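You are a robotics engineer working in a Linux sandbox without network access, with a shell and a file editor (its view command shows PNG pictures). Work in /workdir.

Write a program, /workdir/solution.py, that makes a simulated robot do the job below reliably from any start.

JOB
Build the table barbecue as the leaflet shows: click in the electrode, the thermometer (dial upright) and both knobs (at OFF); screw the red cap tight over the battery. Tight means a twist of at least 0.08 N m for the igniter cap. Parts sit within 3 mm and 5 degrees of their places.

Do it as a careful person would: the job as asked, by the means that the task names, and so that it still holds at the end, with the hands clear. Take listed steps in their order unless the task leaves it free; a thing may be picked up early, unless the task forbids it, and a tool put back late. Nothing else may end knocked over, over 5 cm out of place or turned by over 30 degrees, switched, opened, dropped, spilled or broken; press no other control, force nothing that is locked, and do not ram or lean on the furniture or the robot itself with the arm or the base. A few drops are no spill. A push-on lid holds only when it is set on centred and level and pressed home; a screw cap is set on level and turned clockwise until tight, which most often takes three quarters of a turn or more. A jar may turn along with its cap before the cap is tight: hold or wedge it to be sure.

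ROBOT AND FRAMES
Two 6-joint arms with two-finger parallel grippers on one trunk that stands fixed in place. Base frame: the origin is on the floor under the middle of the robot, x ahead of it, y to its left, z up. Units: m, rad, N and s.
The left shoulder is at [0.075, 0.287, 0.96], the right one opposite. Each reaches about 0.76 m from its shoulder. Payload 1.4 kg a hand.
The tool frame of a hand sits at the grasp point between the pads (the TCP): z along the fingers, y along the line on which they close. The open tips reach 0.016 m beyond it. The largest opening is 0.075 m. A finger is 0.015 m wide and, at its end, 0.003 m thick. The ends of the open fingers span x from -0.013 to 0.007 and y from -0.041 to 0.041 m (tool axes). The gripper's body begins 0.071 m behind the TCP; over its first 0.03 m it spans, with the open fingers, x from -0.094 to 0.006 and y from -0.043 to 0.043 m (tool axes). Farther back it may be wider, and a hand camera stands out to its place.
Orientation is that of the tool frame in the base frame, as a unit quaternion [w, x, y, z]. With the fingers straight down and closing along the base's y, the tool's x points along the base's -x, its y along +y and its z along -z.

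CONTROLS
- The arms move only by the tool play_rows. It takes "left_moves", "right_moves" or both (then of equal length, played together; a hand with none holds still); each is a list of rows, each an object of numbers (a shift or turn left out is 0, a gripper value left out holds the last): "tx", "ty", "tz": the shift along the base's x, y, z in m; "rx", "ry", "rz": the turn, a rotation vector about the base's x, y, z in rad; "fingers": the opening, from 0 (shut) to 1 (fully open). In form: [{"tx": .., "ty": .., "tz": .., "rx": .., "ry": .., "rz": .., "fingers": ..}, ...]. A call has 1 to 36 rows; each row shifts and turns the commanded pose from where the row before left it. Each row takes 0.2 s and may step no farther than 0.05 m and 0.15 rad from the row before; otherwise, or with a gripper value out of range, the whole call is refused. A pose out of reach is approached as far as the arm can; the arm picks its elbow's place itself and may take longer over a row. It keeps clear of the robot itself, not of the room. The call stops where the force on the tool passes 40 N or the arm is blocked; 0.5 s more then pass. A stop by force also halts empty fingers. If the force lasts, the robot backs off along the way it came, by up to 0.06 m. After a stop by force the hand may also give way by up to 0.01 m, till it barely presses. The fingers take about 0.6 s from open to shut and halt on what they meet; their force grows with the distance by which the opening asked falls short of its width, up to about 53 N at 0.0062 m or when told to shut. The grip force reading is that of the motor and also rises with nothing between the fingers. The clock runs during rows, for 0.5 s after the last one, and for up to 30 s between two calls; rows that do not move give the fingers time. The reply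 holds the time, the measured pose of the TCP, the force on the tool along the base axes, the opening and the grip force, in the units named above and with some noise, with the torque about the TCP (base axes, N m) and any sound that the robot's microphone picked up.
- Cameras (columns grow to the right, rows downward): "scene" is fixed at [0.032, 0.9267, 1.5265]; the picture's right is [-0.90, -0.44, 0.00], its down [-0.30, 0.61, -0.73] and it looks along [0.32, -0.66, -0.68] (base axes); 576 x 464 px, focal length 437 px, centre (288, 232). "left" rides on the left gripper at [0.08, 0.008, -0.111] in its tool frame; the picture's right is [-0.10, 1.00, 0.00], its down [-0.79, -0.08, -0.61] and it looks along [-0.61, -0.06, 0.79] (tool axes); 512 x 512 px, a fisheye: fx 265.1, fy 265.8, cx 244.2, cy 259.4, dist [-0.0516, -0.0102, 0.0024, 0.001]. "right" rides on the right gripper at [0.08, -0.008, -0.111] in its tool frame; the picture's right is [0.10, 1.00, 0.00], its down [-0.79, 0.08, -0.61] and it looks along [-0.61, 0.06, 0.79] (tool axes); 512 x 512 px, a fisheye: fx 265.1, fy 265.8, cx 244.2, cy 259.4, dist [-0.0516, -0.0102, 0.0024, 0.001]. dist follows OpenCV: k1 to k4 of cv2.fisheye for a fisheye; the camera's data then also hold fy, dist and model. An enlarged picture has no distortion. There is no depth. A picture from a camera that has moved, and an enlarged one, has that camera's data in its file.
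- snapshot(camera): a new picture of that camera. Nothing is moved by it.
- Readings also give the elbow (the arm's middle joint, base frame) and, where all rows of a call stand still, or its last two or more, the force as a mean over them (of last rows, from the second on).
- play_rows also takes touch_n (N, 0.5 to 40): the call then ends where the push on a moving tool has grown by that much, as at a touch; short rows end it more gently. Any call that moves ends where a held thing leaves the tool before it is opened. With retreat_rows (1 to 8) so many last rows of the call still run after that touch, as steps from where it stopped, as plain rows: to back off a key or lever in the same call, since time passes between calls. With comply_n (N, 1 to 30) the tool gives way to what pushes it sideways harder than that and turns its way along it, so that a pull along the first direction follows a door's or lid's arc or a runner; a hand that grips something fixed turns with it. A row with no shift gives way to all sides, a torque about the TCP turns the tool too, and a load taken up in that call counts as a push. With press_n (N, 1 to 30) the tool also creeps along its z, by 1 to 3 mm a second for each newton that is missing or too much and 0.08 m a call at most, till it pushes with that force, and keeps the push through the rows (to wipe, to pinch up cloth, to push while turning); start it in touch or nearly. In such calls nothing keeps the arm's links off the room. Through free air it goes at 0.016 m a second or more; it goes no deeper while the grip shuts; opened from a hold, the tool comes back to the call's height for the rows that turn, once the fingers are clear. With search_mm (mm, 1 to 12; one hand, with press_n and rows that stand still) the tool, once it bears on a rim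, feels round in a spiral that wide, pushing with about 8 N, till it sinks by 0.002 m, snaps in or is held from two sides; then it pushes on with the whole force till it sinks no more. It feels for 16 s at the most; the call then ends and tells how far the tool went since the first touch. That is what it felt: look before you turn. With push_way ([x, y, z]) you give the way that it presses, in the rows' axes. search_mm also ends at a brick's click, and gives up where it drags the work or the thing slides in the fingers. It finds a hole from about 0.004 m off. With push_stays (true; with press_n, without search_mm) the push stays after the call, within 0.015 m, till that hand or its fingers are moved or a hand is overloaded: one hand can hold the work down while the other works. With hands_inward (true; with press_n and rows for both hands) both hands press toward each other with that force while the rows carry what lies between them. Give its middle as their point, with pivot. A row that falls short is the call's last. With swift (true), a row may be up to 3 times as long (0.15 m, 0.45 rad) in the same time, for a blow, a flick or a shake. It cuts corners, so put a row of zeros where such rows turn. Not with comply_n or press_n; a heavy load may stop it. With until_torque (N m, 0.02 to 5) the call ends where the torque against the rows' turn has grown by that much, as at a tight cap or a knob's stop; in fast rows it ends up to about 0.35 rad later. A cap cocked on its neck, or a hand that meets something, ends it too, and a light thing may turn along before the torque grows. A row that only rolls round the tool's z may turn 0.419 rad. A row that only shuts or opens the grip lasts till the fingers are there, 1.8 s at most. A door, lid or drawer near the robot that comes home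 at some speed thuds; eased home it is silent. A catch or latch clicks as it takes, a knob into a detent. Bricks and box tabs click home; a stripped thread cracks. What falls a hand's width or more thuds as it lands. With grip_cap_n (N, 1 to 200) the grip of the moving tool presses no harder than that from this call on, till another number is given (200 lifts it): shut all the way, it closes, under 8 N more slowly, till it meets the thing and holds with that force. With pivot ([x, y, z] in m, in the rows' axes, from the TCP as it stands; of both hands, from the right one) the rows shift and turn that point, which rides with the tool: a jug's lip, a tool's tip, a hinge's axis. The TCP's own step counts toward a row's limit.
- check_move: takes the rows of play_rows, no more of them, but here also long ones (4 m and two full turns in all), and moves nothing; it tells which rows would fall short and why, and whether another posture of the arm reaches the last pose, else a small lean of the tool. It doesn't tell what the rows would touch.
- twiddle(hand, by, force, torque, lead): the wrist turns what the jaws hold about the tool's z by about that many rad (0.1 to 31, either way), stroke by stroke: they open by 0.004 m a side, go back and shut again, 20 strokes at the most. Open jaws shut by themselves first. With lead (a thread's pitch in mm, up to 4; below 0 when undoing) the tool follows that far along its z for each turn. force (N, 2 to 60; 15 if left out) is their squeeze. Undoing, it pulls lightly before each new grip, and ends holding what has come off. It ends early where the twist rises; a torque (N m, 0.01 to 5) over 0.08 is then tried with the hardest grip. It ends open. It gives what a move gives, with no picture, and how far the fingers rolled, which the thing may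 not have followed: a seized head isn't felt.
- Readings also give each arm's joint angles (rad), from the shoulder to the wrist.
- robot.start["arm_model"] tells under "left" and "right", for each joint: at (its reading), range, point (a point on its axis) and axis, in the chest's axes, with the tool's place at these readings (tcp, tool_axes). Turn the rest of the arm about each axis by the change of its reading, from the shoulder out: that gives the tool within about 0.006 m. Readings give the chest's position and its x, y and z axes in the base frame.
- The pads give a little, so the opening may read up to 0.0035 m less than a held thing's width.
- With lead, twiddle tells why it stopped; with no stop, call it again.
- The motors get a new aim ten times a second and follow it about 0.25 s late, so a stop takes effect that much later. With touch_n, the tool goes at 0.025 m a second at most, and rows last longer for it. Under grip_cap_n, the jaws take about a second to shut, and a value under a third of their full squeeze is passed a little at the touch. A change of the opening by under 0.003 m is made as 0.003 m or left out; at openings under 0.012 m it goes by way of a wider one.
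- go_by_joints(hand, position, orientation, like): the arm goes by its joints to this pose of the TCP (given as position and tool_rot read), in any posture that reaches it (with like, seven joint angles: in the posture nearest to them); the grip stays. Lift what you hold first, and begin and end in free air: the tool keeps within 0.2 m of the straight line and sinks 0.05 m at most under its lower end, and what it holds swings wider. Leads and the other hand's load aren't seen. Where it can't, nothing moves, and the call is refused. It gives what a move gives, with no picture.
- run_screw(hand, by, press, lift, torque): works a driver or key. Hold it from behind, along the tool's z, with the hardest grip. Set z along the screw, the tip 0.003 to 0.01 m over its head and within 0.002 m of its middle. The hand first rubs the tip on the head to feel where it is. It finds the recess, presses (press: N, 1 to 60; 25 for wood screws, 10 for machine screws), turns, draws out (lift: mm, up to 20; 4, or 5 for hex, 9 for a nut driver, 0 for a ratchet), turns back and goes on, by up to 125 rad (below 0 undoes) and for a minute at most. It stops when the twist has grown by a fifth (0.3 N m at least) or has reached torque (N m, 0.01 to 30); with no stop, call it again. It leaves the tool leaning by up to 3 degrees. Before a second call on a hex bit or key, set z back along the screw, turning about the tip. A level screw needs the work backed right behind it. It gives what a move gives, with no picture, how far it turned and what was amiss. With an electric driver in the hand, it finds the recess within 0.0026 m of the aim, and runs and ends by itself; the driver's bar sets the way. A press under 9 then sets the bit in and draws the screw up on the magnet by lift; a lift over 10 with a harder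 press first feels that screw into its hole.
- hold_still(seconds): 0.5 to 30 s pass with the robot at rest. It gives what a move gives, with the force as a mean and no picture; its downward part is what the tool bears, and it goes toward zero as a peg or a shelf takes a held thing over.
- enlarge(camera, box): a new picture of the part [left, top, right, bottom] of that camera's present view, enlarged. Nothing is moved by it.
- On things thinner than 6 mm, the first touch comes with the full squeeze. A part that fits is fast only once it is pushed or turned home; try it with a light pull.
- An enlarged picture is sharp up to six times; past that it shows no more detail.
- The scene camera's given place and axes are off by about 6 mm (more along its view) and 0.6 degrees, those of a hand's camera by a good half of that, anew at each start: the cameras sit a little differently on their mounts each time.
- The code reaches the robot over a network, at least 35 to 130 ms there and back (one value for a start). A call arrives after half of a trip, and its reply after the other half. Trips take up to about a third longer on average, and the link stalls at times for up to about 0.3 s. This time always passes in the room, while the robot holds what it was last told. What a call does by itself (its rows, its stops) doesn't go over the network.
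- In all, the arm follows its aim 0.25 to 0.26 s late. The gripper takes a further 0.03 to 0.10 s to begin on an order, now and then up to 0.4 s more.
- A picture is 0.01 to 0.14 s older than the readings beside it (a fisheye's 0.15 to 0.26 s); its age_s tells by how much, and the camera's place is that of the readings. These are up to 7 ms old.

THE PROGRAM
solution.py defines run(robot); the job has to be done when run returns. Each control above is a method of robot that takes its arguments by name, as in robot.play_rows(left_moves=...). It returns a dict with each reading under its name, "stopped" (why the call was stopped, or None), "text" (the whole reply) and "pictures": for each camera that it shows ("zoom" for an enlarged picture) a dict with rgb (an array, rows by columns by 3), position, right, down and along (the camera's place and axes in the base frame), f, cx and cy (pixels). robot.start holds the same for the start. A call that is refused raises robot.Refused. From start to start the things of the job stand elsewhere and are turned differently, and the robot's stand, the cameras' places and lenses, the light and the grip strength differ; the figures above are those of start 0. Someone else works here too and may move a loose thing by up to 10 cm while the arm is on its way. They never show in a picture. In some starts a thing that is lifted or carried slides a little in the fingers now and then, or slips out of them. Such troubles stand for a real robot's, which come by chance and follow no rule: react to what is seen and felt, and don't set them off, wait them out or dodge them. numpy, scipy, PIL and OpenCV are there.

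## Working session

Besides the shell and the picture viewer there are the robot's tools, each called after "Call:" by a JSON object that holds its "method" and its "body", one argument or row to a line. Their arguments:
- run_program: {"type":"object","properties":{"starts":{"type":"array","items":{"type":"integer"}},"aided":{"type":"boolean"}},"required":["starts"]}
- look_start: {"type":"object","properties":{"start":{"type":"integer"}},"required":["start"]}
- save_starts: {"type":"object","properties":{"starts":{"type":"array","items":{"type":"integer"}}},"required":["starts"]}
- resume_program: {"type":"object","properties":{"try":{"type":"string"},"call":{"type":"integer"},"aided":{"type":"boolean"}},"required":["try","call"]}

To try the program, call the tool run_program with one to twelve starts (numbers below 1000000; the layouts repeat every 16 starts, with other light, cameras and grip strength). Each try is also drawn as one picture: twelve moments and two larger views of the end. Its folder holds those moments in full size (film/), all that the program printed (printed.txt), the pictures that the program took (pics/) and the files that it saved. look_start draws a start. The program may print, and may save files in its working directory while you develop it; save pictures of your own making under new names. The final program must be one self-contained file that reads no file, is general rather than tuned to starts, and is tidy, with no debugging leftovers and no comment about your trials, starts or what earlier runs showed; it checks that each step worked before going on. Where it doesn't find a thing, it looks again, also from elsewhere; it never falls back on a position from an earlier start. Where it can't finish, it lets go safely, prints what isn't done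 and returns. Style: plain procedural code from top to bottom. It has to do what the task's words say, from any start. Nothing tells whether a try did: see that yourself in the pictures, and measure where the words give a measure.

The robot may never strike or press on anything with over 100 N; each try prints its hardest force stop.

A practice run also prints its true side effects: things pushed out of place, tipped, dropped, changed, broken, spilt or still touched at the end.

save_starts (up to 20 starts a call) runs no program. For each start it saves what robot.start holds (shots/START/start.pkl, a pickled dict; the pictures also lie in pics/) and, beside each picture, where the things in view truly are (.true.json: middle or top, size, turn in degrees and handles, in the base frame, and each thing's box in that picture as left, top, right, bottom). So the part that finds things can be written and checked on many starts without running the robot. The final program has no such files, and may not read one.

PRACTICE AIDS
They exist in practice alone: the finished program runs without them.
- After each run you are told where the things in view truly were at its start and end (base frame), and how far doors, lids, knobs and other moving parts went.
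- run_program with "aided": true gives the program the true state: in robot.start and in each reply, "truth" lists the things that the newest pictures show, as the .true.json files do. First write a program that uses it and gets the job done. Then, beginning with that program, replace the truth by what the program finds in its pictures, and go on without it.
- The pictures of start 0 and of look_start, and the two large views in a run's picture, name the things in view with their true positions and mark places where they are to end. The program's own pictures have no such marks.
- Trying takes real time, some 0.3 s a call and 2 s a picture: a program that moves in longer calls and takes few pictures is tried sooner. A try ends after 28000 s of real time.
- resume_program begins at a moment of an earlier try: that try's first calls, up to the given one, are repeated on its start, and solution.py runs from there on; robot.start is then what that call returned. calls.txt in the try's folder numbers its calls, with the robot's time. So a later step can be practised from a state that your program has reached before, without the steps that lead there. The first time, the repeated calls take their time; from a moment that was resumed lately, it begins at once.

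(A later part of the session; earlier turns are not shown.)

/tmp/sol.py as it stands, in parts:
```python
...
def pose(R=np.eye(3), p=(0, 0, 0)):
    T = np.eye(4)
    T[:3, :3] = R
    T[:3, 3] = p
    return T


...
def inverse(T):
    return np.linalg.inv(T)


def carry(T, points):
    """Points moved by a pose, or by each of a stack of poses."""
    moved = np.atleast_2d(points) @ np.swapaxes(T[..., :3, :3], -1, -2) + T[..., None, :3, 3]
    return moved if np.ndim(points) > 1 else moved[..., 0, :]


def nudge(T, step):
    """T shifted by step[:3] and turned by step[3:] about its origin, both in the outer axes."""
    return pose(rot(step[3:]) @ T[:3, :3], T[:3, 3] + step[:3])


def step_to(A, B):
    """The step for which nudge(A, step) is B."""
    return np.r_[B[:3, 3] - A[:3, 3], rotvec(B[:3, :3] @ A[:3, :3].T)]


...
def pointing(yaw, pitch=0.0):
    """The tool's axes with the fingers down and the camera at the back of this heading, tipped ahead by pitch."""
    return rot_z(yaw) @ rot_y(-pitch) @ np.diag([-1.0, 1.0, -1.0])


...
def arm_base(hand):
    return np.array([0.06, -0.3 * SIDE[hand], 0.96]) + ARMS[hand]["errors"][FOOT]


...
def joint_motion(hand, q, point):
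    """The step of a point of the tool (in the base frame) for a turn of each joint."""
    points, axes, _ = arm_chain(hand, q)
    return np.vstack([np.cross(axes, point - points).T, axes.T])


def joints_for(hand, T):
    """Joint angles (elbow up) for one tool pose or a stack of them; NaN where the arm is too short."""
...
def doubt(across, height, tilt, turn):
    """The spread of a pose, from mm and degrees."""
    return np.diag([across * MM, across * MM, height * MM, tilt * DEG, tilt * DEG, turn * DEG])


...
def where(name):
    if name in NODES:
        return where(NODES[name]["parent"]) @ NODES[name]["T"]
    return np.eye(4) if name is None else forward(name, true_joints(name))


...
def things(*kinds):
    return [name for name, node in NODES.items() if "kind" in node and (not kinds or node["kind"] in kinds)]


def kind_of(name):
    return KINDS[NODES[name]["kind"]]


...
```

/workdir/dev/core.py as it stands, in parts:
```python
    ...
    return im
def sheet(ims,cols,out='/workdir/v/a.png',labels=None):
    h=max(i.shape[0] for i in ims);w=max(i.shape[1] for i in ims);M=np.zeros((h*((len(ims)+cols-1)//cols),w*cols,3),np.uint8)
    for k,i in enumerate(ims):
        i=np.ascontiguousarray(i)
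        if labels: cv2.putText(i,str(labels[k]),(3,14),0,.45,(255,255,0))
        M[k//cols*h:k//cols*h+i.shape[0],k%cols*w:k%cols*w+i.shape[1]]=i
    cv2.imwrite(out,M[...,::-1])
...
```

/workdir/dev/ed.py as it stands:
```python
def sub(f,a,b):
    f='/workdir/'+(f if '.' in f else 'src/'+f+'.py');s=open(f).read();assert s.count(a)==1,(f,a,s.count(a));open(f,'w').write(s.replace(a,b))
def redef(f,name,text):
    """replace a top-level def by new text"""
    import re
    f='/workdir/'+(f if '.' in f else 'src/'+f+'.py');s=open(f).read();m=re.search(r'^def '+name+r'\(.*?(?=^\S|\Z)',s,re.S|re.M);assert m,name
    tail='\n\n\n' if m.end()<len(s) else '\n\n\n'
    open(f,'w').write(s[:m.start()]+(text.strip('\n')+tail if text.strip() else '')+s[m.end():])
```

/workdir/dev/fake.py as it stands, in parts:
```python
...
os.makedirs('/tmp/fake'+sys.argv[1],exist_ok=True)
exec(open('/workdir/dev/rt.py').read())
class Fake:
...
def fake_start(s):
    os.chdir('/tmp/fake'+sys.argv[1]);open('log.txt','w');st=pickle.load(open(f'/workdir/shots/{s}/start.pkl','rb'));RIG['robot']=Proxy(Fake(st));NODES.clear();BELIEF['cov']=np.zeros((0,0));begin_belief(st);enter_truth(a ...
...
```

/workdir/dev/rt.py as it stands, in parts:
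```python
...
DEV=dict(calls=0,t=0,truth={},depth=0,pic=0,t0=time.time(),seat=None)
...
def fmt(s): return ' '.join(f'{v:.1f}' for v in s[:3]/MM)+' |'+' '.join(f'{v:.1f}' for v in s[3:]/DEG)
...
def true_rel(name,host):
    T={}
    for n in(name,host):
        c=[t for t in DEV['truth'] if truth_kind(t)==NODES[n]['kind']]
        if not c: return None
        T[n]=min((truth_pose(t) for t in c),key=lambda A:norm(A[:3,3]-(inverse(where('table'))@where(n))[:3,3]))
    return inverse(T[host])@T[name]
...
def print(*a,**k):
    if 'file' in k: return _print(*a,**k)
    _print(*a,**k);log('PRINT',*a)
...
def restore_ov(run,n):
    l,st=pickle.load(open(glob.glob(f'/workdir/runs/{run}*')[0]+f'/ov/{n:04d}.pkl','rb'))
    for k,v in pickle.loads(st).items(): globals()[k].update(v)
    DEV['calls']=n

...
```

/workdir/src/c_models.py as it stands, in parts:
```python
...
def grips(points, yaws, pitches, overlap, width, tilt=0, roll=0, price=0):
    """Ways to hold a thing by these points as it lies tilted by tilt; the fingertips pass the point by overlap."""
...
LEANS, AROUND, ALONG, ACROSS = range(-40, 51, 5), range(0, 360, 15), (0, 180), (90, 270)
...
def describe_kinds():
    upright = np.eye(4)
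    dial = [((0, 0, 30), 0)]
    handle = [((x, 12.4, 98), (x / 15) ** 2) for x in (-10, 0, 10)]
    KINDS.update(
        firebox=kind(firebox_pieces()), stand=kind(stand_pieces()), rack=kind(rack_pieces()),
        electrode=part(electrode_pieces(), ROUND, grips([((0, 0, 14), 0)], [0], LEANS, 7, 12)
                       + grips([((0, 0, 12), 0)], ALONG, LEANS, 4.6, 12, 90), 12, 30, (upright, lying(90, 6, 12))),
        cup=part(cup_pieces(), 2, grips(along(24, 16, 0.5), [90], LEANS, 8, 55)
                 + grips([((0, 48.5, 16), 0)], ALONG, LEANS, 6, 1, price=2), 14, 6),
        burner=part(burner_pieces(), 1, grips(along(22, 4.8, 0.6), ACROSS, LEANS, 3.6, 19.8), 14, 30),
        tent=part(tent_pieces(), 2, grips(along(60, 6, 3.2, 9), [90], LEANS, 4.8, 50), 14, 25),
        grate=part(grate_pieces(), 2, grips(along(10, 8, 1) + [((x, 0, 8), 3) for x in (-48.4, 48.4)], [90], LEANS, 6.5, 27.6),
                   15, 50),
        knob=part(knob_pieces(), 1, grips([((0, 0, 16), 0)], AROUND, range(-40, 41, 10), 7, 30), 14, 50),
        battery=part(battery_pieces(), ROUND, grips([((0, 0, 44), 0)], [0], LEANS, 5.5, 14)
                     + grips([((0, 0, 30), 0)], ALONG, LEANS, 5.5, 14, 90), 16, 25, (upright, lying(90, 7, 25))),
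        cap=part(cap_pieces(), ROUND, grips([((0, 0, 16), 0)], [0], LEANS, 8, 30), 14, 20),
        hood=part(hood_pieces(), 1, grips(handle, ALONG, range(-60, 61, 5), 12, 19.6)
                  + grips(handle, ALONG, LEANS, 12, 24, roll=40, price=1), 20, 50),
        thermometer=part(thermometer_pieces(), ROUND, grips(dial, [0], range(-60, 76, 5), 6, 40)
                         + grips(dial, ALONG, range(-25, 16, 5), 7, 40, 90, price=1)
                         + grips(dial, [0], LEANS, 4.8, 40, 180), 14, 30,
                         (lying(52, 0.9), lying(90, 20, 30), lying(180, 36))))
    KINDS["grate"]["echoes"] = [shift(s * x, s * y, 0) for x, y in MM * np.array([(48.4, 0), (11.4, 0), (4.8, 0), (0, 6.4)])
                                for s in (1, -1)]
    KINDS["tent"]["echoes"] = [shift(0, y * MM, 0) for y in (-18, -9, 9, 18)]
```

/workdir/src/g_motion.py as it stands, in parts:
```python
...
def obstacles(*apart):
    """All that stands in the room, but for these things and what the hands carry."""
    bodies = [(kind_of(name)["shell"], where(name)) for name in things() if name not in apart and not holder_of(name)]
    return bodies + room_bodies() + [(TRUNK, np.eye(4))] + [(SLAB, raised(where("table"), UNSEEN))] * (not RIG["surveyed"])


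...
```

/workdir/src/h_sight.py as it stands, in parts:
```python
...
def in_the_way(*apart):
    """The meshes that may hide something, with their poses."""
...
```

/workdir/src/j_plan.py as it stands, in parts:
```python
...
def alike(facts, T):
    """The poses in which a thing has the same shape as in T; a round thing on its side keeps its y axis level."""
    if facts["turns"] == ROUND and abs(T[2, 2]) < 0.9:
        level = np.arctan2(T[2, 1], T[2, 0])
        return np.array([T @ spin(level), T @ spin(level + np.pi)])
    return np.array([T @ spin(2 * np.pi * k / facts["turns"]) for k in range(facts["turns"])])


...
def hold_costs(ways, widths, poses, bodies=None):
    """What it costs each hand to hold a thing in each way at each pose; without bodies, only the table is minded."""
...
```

```bash
cd /workdir; cat > dev/t61.py <<'E'
exec(open('/workdir/dev/rt.py').read())
os.chdir('/tmp');describe_kinds()
run,name=sys.argv[1],sys.argv[2].replace('_',' ')
for n in map(int,sys.argv[3:]):
    l,st=pickle.load(open(glob.glob(f'/workdir/runs/{run}*')[0]+f'/ov/{n:04d}.pkl','rb'));restore_ov(run,n);DEV['truth']=l['truth']
    T=true_rel(name,'firebox');print(n,'true',T[:3,3]/MM,'belief',(inverse(where('firebox'))@where(name))[:3,3]/MM)
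    cam=where(l['hand']+' camera');out={}
    for k,sp in(('firebox',doubt(2,2,.6,.6)),(name,doubt(1.5,1.5,1,1))):
        rs=[fit(l,cam,kind_of(k)['mesh'],nudge(where(k),sp@np.random.default_rng(i).standard_normal(6)),sp*1.5,in_the_way(k),5) for i in range(12)]
        rs.sort(key=lambda r:-r['score']);out[k]=rs[0]['T']
        print('  ',k,*[f"{r['score']:.3f} [{fmt(step_to(where(k),r['T']))}]" for r in rs[:12:4]])
    print('   free fit',(inverse(out['firebox'])@out[name])[:3,3]/MM)
E
python dev/t61.py 043_start49 burner_2 226 229 235 239
```

```text
226 true [ 78.   -0.5 129. ] belief [ 78.1  -1.1 127.3]
   firebox 0.603 [-4.2 0.8 0.4 |0.1 0.0 0.0] 0.599 [-4.3 0.8 0.5 |0.0 0.1 -0.0] 0.596 [-4.2 0.7 0.5 |-0.0 0.1 -0.0]
   burner 2 0.689 [-1.0 -0.1 0.8 |-0.3 -0.0 -0.0] 0.685 [-1.1 -0.0 0.9 |-0.2 -0.0 -0.0] 0.683 [-1.1 -0.0 0.8 |-0.1 0.0 -0.0]
   free fit [ 78.8   2.  127.8]
229 true [ 81.   -2.5 132. ] belief [ 81.3   1.1 130.3]
   firebox 0.598 [0.0 0.0 0.6 |0.2 0.0 0.1] 0.595 [-0.0 0.0 0.7 |0.2 0.0 0.1] 0.593 [0.0 0.1 0.7 |0.2 0.0 0.1]
   burner 2 0.717 [-0.8 -0.1 0.6 |0.1 -0.0 -0.0] 0.715 [-0.8 -0.0 0.7 |0.2 -0.1 -0.0] 0.713 [-0.8 -0.1 0.6 |0.0 -0.0 -0.0]
   free fit [ 80.9   0.1 130.5]
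235 true [80.  -3.5 77. ] belief [80.  -0.5 75.5]
   firebox 0.673 [0.7 -0.1 0.2 |0.1 0.3 -0.0] 0.666 [0.6 -0.1 0.2 |0.1 0.3 -0.0] 0.663 [0.7 -0.1 0.2 |0.1 0.3 -0.0]
   burner 2 0.626 [-0.3 -0.1 0.3 |-0.3 -0.2 -0.0] 0.620 [-0.2 -0.1 0.2 |-0.4 -0.3 -0.0] 0.618 [-0.2 -0.1 0.2 |-0.5 -0.2 -0.0]
   free fit [79.9 -1.7 75.7]
239 true [80.  -2.5 78. ] belief [80.3  1.6 78.1]
   firebox 0.677 [1.5 -0.2 0.8 |0.0 0.1 0.1] 0.676 [1.5 -0.2 0.8 |0.0 0.1 0.1] 0.673 [1.4 -0.2 0.9 |0.0 0.1 0.1]
   burner 2 0.601 [-0.3 -0.3 0.4 |-0.7 -0.3 -0.1] 0.595 [-0.3 -0.1 0.4 |-0.7 -0.1 0.1] 0.594 [-0.3 -0.2 0.4 |-0.6 -0.2 -0.1]
   free fit [80.3 -0.4 77.7]
```

```bash
cd /workdir; W=135 ./lg 043_start49 240 300 | grep -v -e cand -e 'see firebox' | head -90
```

```text
 240 396 > [-0.2 0.1 -4.] did [-1.4 0.4 -4.] at [-1.2 0.3 17.1] F [-2.9 0.7 -0.9] 
 241 398 > [0.7 -0.2 -4.] did [-1.1 0.5 -3.6] at [-2.2 0.8 13.5] F [-2.6 0.5 0.] 
 242 399 > [1.3 -0.5 -4.] w [-1. 0. 0.] did [0.4 0.1 -3.1] at [-1.8 0.8 10.4] F [-3.7 1.2 1.7] 
 243 400 > [1.1 -0.5 -4.] w [-1. 0. 0.] did [0.1 -0.6 -2.6] at [-1.8 0.2 7.7] F [-0.6 0.1 2.7] 
 244 401 > [0. -0.1 -4.] w [-1. 0. 0.] did [0.1 -0.3 -3.1] at [-1.6 -0. 4.6] F [-0.6 -0.2 2.7] 
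 245 402 > [0. 0. -4.] w [-1. 0. -0.] did [1.1 0.2 0.1] at [-0.6 0.2 4.7] F [1.6 -0.3 11.5] 
 246 404 > [0. 0. 5.2] did [2.3 -0.6 -1.2] at [1.8 -0.4 3.5] F [2.1 -0.5 -0.4] 
 246 404 lower 7 calls [0.3 -0.1 21.1] -> [1.8 -0.4 3.5] rot [-0. -0.7 -0.]
 247 404 see burner 2 247 W True 0.57 161 -0.8 -0.0 -1.9 |-0.0 10.2 0.0
 247 404 SEAT burner 2 believed -0.0 0.0 15.8 |-9.7 -0.0 -0.0 true [-0. -0.5 9.] tilt 9 yaw 0
 248 406 > [0. 0. -1.4] w [-17.2 2.4 0.] did [-5.5 -0.1 0.] at [-5.5 -0.1 1.8] F [3.3 -0.7 -1.] 
 249 407 > [5.3 0.1 -1.7] did [4.8 0.3 -0.6] at [-0.8 0.2 1.3] F [-3. 1.1 -0.5] 
 250 408 > [0.6 -0.1 -0.9] did [0.5 -0.6 -0.9] at [-0.3 -0.4 0.4] F [-3.5 0.9 -0.1] 
 250 408 home_in 3 calls [-0. -0. 1.8] -> [-0.3 -0.4 0.4] rot [-0.3 0.7 -0.3]
 251 408 see burner 2 251 W False 0.39 59 0.0 0.0 0.0 |-0.0 -0.0 0.0
 251 408 see burner 2 251 W True 0.37 55 0.2 0.0 0.8 |0.0 -4.0 0.0
 251 408 SEAT burner 2 believed -0.1 -0.3 15.0 |3.2 -0.2 -0.2 true [-0. -2.5 17.] tilt 0 yaw 0
 252 411 > [0.2 -0.1 -0.7] w [5.4 0. -0.] did [0.1 0.1 -0.4] at [-0.2 0.2 0.6] F [-3.3 1. -0.1] 
 252 411 home_in 1 calls [-0.3 0.1 1.] -> [-0.2 0.2 0.6] rot [0.7 -0. -0.1]
 253 411 see burner 2 253 W False 0.52 79 0.0 0.0 -0.0 |-0.0 0.0 -0.0
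 253 411 see burner 2 253 W True 0.56 82 4.1 -0.1 14.0 |0.3 -69.3 -0.7
 253 411 SEAT burner 2 believed -0.0 3.7 28.4 |69.3 1.0 -0.3 true [-1. -2.5 13.] tilt 3 yaw 0
 253 411 TROUBLE feed_in out of reach
 253 411 PRINT burner: out of reach
 253 411 RECOVER burner
 253 411 BACK_OFF left
 258 419 TRAVEL left [508. 247. 985.] tilt 11
 260 421 see stand 260 W True 0.85 96 -0.2 1.6 -0.1 |0.1 0.0 0.2
 262 421 stand now [5.9 -5.3] missing 0
 262 421 PRINT burner: there is no place to set it down
 262 421 RECOVER burner
 262 421 BACK_OFF left
 262 421 TRAVEL left [506. 250. 985.] tilt 11
 264 426 see stand 264 W True 0.88 72 -0.2 -0.3 0.2 |0.1 -0.0 -0.1
 264 426 stand now [5.7 -5.3] missing 0
 264 426 TROUBLE recover there is no place to set it down
 264 426 PRINT burner: there is no place to set it down
 264 426 PRINT burner: there is no place to set it down
 264 426 RECOVER burner
 264 426 BACK_OFF left
 264 426 TRAVEL left [527. 250. 948.] tilt 11
 266 433 see stand 266 W True 0.81 92 -0.1 -1.1 -3.5 |0.0 0.2 -0.3
 266 433 stand now [5.7 -5.6] missing 0
 266 433 PRINT burner: there is no place to set it down
 266 433 RECOVER burner
 266 433 BACK_OFF left
 266 433 TRAVEL left [495. 273. 984.] tilt 17
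 268 442 see stand 268 W True 0.81 53 -0.2 -1.1 -3.2 |-0.0 0.2 -0.1
 268 442 stand now [5.6 -5.7] missing 0
 268 442 TROUBLE recover there is no place to set it down
 268 442 PRINT burner: there is no place to set it down
 268 442 PRINT burner: there is no place to set it down
 268 442 RECOVER burner
 268 442 BACK_OFF left
 268 442 TRAVEL left [529. 257. 948.] tilt 11
 271 454 see stand 271 W True 0.88 48 -0.1 -0.5 0.6 |0.0 -0.0 -0.0
 271 454 stand now [5.5 -5.8] missing 0
 271 454 PRINT burner: there is no place to set it down
 271 454 RECOVER burner
 271 454 BACK_OFF left
 271 454 TRAVEL left [507. 220. 944.] tilt 0
 274 466 see stand 274 W True 0.86 64 -0.4 -0.6 -1.4 |-0.0 0.1 -0.1
 274 466 stand now [5.4 -5.8] missing 0
 274 466 TROUBLE recover there is no place to set it down
 274 466 PRINT burner: there is no place to set it down
 274 466 PRINT burner: there is no place to set it down
 274 466 RECOVER burner
 274 466 BACK_OFF left
 274 466 TRAVEL left [523. 292. 944.] tilt 0
 277 479 see stand 277 W True 0.66 84 -0.6 0.4 -2.3 |0.0 0.2 0.1
 277 479 stand now [5.3 -5.9] missing 0
 277 479 PRINT burner: there is no place to set it down
 277 479 RECOVER burner
 277 479 BACK_OFF left
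 277 479 TROUBLE recover there is no place to set it down
 277 479 PRINT burner: there is no place to set it down
 277 479 PRINT burner: there is no place to set it down
 277 479 RECOVER burner
 277 479 BACK_OFF left
 277 479 BACK_OFF left
 277 479 PRINT left hand: there is no place to set it down
 277 479 TRAVEL left [220. 480. 970.] tilt 0
 278 488 BACK_OFF right
 280 490 TRAVEL right [230. -490. 890.] tilt 0
 281 491 PRINT Not done: burner, burner, tent, tent, tent, grate, grate, knob, knob, battery, cap, hood, thermometer
```

```bash
cd /workdir; python - <<'E'
import pickle,glob,numpy as np
for d in sorted(glob.glob('/workdir/runs/0[34]*/rec.pkl')):
    rec=pickle.load(open(d,'rb'))
    if not rec: continue
    for i,(c,n,k,r) in enumerate(rec):
        if 'left the tool' in (r.get('stopped') or '') or 'thud' in (r.get('heard') or ''):
            h='left' if 'left_moves' in k else 'right'
            print(d.split('/')[-2],c,h,(r.get('stopped') or '')[:150],r.get('heard'))
            print('   ',[(cc,round(rr['time_s'],1),round(rr[h+'_position'][2]*1000),round(rr[h+'_finger_gap']*1000,1),rr[h+'_gripper_force']) for cc,nn,kk,rr in rec[max(i-6,0):i+2] if nn=='play_rows'])
E
```

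```text
034_start12 448 left stopped in row 5 (left hand): the held thing left the tool; the commanded pose is now the measured one None
    [(442, 581.2, 857, 40.7, 0.1), (443, 587.6, 860, 40.7, 0.1), (444, 589.2, 859, 27.7, 22.0), (446, 591.2, 858, 27.4, 20.2), (447, 592.7, 858, 27.0, 22.6), (448, 595.2, 859, 0.0, 28.0), (449, 596.8, 859, 0.0, 28.1)]
040_start35 166 left stopped in row 9 (left hand): the held thing left the tool; the commanded pose is now the measured one None
    [(160, 267.8, 762, 64.4, 0.0), (161, 270.0, 762, 55.8, 7.2), (162, 271.7, 783, 55.8, 7.3), (163, 273.0, 791, 55.8, 6.7), (165, 276.0, 834, 55.8, 7.1), (166, 278.6, 978, 39.4, 0.1), (167, 279.8, 978, 47.5, 0.1)]
041_start36 261 right stopped in row 1 (right hand): the held thing left the tool; the commanded pose is now the measured one None
    [(255, 386.9, 754, 18.9, 28.6), (256, 388.5, 773, 18.9, 28.1), (257, 389.7, 784, 18.9, 28.7), (259, 392.0, 805, 18.9, 28.3), (260, 393.3, 825, 20.0, 0.8), (261, 394.6, 830, 0.0, 39.6), (262, 399.2, 959, 0.0, 39.0)]
041_start36 285 right stopped in row 3 (right hand): the held thing left the tool; the commanded pose is now the measured one None
    [(280, 439.0, 760, 34.0, 0.1), (281, 440.2, 755, 34.0, 0.1), (282, 441.4, 753, 34.0, 0.1), (283, 443.0, 753, 18.9, 29.3), (284, 444.6, 774, 18.9, 29.5), (285, 446.3, 788, 0.0, 39.0)]
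```

```bash
cd /workdir; python - <<'E'
exec(open('dev/ed.py').read())
sub('src/c_models.py','grips([((0, 0, 44), 0)], [0], LEANS, 5.5, 14)','grips([((0, 0, 44), 0)], [0], range(-40, 66, 5), 5.5, 14)')
E
cat > dev/t62.py <<'E'
import sys;sys.argv=['x','62']+sys.argv[1:]
src=open('/workdir/dev/fake.py').read().split("if __name__")[0];exec(src)
describe_kinds()
for s in range(16):
    fake_start(s);out=[]
    for e in(-8,):
        for h,a in ARMS.items():
            a['errors'][3]=(e if h=='right' else -4)*DEG;ahead=arm_base(h)+(0.32,0,-.06);a['errors'][FOOT]=0
            a['errors'][FOOT]=-joint_motion(h,joints_for(h,pose(pointing(0),ahead)),ahead)[:3]@a['errors'][:6]
        for n in things(*SEATS):
            f=kind_of(n);st=alike(f,where(n));c=hold_costs(f['tools'],f['widths'],st,obstacles(n))+f['costs'][:,None]
            i=np.unravel_index(c.argmin(),c.shape);q=joints_for(HANDS[i[0]],st[i[2]]@f['tools'][i[1]])
            if c.min()>2.5: out.append(f"{n}({where(n)[0,3]*1000:.0f},{where(n)[1,3]*1000:.0f}) {min(c.min(),99):.1f} {HANDS[i[0]][0]} q3={q[2]/DEG:.0f}")
    print(s,'; '.join(out),flush=True)
E
python dev/t62.py
```

```text
0 battery(724,-151) 4.9 r q3=42
1 tent 1(605,61) 2.6 l q3=69; tent 3(681,-86) 3.5 r q3=43; electrode(477,75) 3.4 l q3=94
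2 tent 1(588,62) 2.8 l q3=53; tent 3(749,-113) 99.0 l q3=nan
3 tent 1(606,17) 99.0 l q3=nan; electrode(511,34) 99.0 l q3=93
4 
5 tent 1(540,-87) 99.0 l q3=nan
6 
7 
8 
9 tent 1(507,19) 2.9 l q3=50
10 tent 1(541,31) 6.2 l q3=54
11 tent 1(540,13) 99.0 l q3=nan
12 tent 1(470,67) 2.9 l q3=108
13 burner 2(711,-311) 4.3 r q3=48
14 
15 
```

```bash
cd /workdir; cat > dev/t63.py <<'E'
import sys;sys.argv=['x','62']+sys.argv[1:]
src=open('/workdir/dev/fake.py').read().split("if __name__")[0];exec(src)
describe_kinds();ims=[]
for s in map(int,sys.argv[2:]):
    fake_start(s);im=np.full((520,420,3),235,np.uint8)
    px=lambda P:np.c_[(0.2-0+ (0.35-P[:,1]))*0+ (0.45-P[:,1])*600-0,(0.86-P[:,0])*600].astype(np.int32)
    im=np.full((400,540,3),235,np.uint8)
    cv2.polylines(im,[px(carry(where('stand'),TABLETOP[[0,1,3,2]]))],True,(0,0,0))
    for n in things():
        D=carry(where(n),kind_of(n)['shell']['dots']);cv2.polylines(im,[cv2.convexHull(px(D))],True,(0,0,200) if n.split()[0] in('tent','electrode') else (90,90,90),1)
        cv2.putText(im,n[:2]+n[-1]*n[-1].isdigit(),tuple(px(D.mean(0)[None])[0]-(8,-3)),0,.35,(150,0,0))
    D=carry(where('stand'),CUPBOARD['dots']);cv2.polylines(im,[cv2.convexHull(px(D))],True,(0,160,0),1)
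    cv2.putText(im,str(s),(5,390),0,.7,(0,0,0));ims.append(im)
cv2.imwrite('/workdir/v/a.png',np.vstack([np.hstack(ims[i:i+3]) for i in range(0,len(ims),3)]))
E
python dev/t63.py 2 3 5 10 11 13
```

```text
(no output)
```

View /workdir/v/a.png

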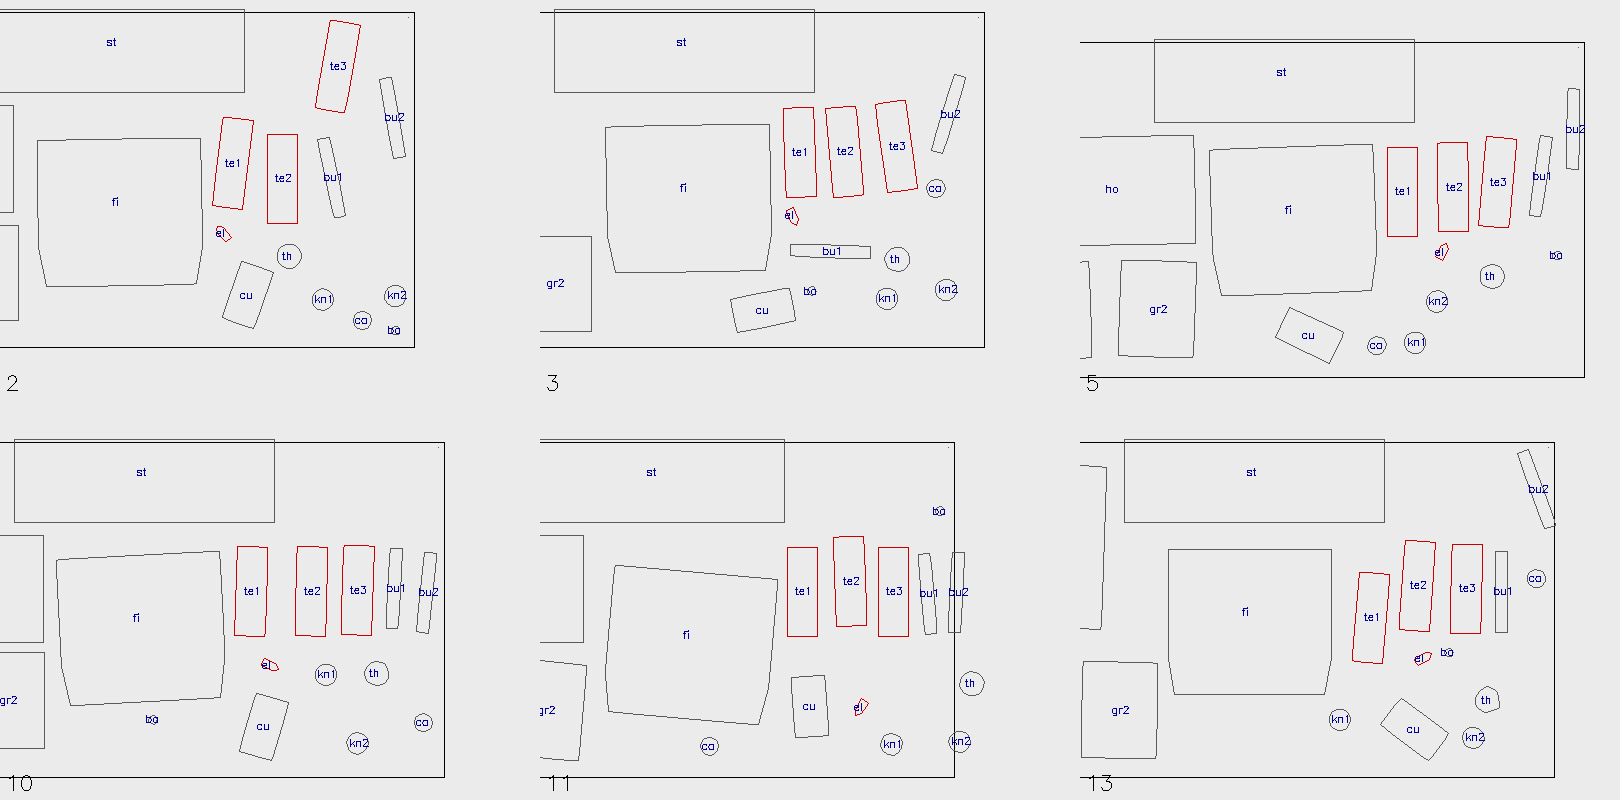

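```bash
cd /workdir; mkdir -p bak; cp -r src bak/src_044; cat dev/ed.py; sed -n 1,60p dev/core.py | cut -c1-200
```

```text
def sub(f,a,b):
    f='/workdir/'+(f if '.' in f else 'src/'+f+'.py');s=open(f).read();assert s.count(a)==1,(f,a,s.count(a));open(f,'w').write(s.replace(a,b))
def redef(f,name,text):
    """replace a top-level def by new text"""
    import re
    f='/workdir/'+(f if '.' in f else 'src/'+f+'.py');s=open(f).read();m=re.search(r'^def '+name+r'\(.*?(?=^\S|\Z)',s,re.S|re.M);assert m,name
    tail='\n\n\n' if m.end()<len(s) else '\n\n\n'
    open(f,'w').write(s[:m.start()]+(text.strip('\n')+tail if text.strip() else '')+s[m.end():])
import os
os.environ['OPENBLAS_NUM_THREADS']='1'
import glob,pickle,time,sys,json
for _f in sorted(glob.glob('/workdir/src/[a-y]_*.py')): exec(compile(open(_f).read(),_f,'exec'))
np.set_printoptions(precision=4,suppress=True,linewidth=170)
def cpose(p): return pose(Rotation.from_matrix(np.array([p['right'],p['down'],p['along']]).T).as_matrix(),p['position'])
def draw(lens,bodies,sc=1.5,others=(),col=(255,0,255),crop=None,sp=3):
    im=cv2.resize(lens['rgb'],None,fx=sc,fy=sc,interpolation=cv2.INTER_CUBIC)
    for i,(m,T) in enumerate(bodies):
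        e=edge_points(lens,m,T,[b for j,b in enumerate(bodies) if j!=i]+list(others),sp)
        for u in e['pixel']:
            x,y=(u*sc).astype(int);im[y,x]=col
            if sc>1.4: im[y-1:y+1,x-1:x+1]=col
    return im
def sheet(ims,cols,out='/workdir/v/a.png',labels=None):
    h=max(i.shape[0] for i in ims);w=max(i.shape[1] for i in ims);M=np.zeros((h*((len(ims)+cols-1)//cols),w*cols,3),np.uint8)
    for k,i in enumerate(ims):
        i=np.ascontiguousarray(i)
        if labels: cv2.putText(i,str(labels[k]),(3,14),0,.45,(255,255,0))
        M[k//cols*h:k//cols*h+i.shape[0],k%cols*w:k%cols*w+i.shape[1]]=i
    cv2.imwrite(out,M[...,::-1])
def refine(build,p,groups,fixed=(),iters=8,scan=3.0,prior=2.0,pose_sd=(0.004,0.02),verbose=True,sp=4):
    """groups: dicts with views [(lens,C)], T, others; refines shape p and each T"""
    p=dict(p);keys=[k for k in p if k not in fixed];K=len(keys)
    for it in range(iters):
        M={}
        for arg in {v[2:] for g in groups for v in g['views']}:
            m=build(p,*arg);M[arg]=m,np.stack([(build({**p,k:p[k]+0.01},*arg)['points']-m['points'])/0.01 for k in keys],-1)
        data=[]
        for g in groups:
            Js,Jp,pl,st=[],[],[],[]
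            for lens,C,*arg in g['views']:
                m,dV=M[tuple(arg)]
                B=inverse(C);e=edge_points(lens,m,B@g['T'],[(a,B@S) for a,S in g.get('others',[])],sp)
                if len(e['P'])<5: continue
                J=pixel_motion(lens,e,C,g['T'][:3,3]);a,b=m['edges'][e['edge'],:2].T;s=e['share'][:,None,None]
                Js.append(np.einsum('ij,ijk->ik',J[:,:3]@g['T'][:3,:3],dV[a]*(1-s)+dV[b]*s));Jp.append(J)
                f=nearby_edges(lens,e,int(np.clip(np.median(norm(J[:,:3]))*scan*MM+3,6,40)),8);pl.append(f[0]);st.append(f[1])
            data.append([np.vstack(x) for x in (Js,Jp,pl,st)])
        Js=np.vstack([d[0] for d in data]);pl=np.vstack([d[2] for d in data]);st=np.vstack([d[3] for d in data])
        dp=np.zeros(K);cur=np.zeros(len(Js))
        if it<iters-2:
            for k in np.random.permutation(K):
                i=np.flatnonzero(abs(Js[:,k])>0.05)
                if len(i)<10: continue
                ts=np.linspace(-scan,scan,25)
                sc=[(st[i]*np.exp(-.5*((pl[i]-(cur[i]+Js[i,k]*t)[:,None])/1.2)**2)).max(1).mean()-0.002*t*t for t in ts]
                dp[k]=ts[np.argmax(sc)];cur+=Js[:,k]*dp[k]
        dx=[np.zeros(6) for g in groups];W=np.diag(1/np.repeat(pose_sd,3)**2)
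        for wd in (1.8,1.4,1.1,1,1):
            H=np.eye(K)/prior**2*10;r=np.zeros(K);back=[];tot=[]
            for (A,B,pl,st),x,g in zip(data,dx,groups):
                mt=st*np.exp(-.5*((pl-(A@dp+B@x)[:,None])/wd)**2);j=mt.argmax(1);w=mt[np.arange(len(j)),j];aim=pl[np.arange(len(j)),j];tot.append(w.mean())
                Hb=np.linalg.inv(B.T*w@B+g.get('W',W));AB=A.T*w@B;rb=B.T@(w*aim)
                H+=A.T*w@A-AB@Hb@AB.T;r+=A.T@(w*aim)-AB@Hb@rb;back.append((Hb,AB,rb))
            dp=np.linalg.solve(H,r);dx=[Hb@(rb-AB.T@dp) for Hb,AB,rb in back]
        for k,d in zip(keys,dp): p[k]=round(float(p[k]+d),2)
        for g,x,t in zip(groups,dx,tot): g['T']=nudge(g['T'],x);g['score']=t
        if verbose: print(it,round(np.mean(tot),3),round(min(tot),2),round(abs(dp).max(),2),end=' | ')
    print();print('dict('+','.join(f'{k}={v:g}' for k,v in p.items())+')')
```

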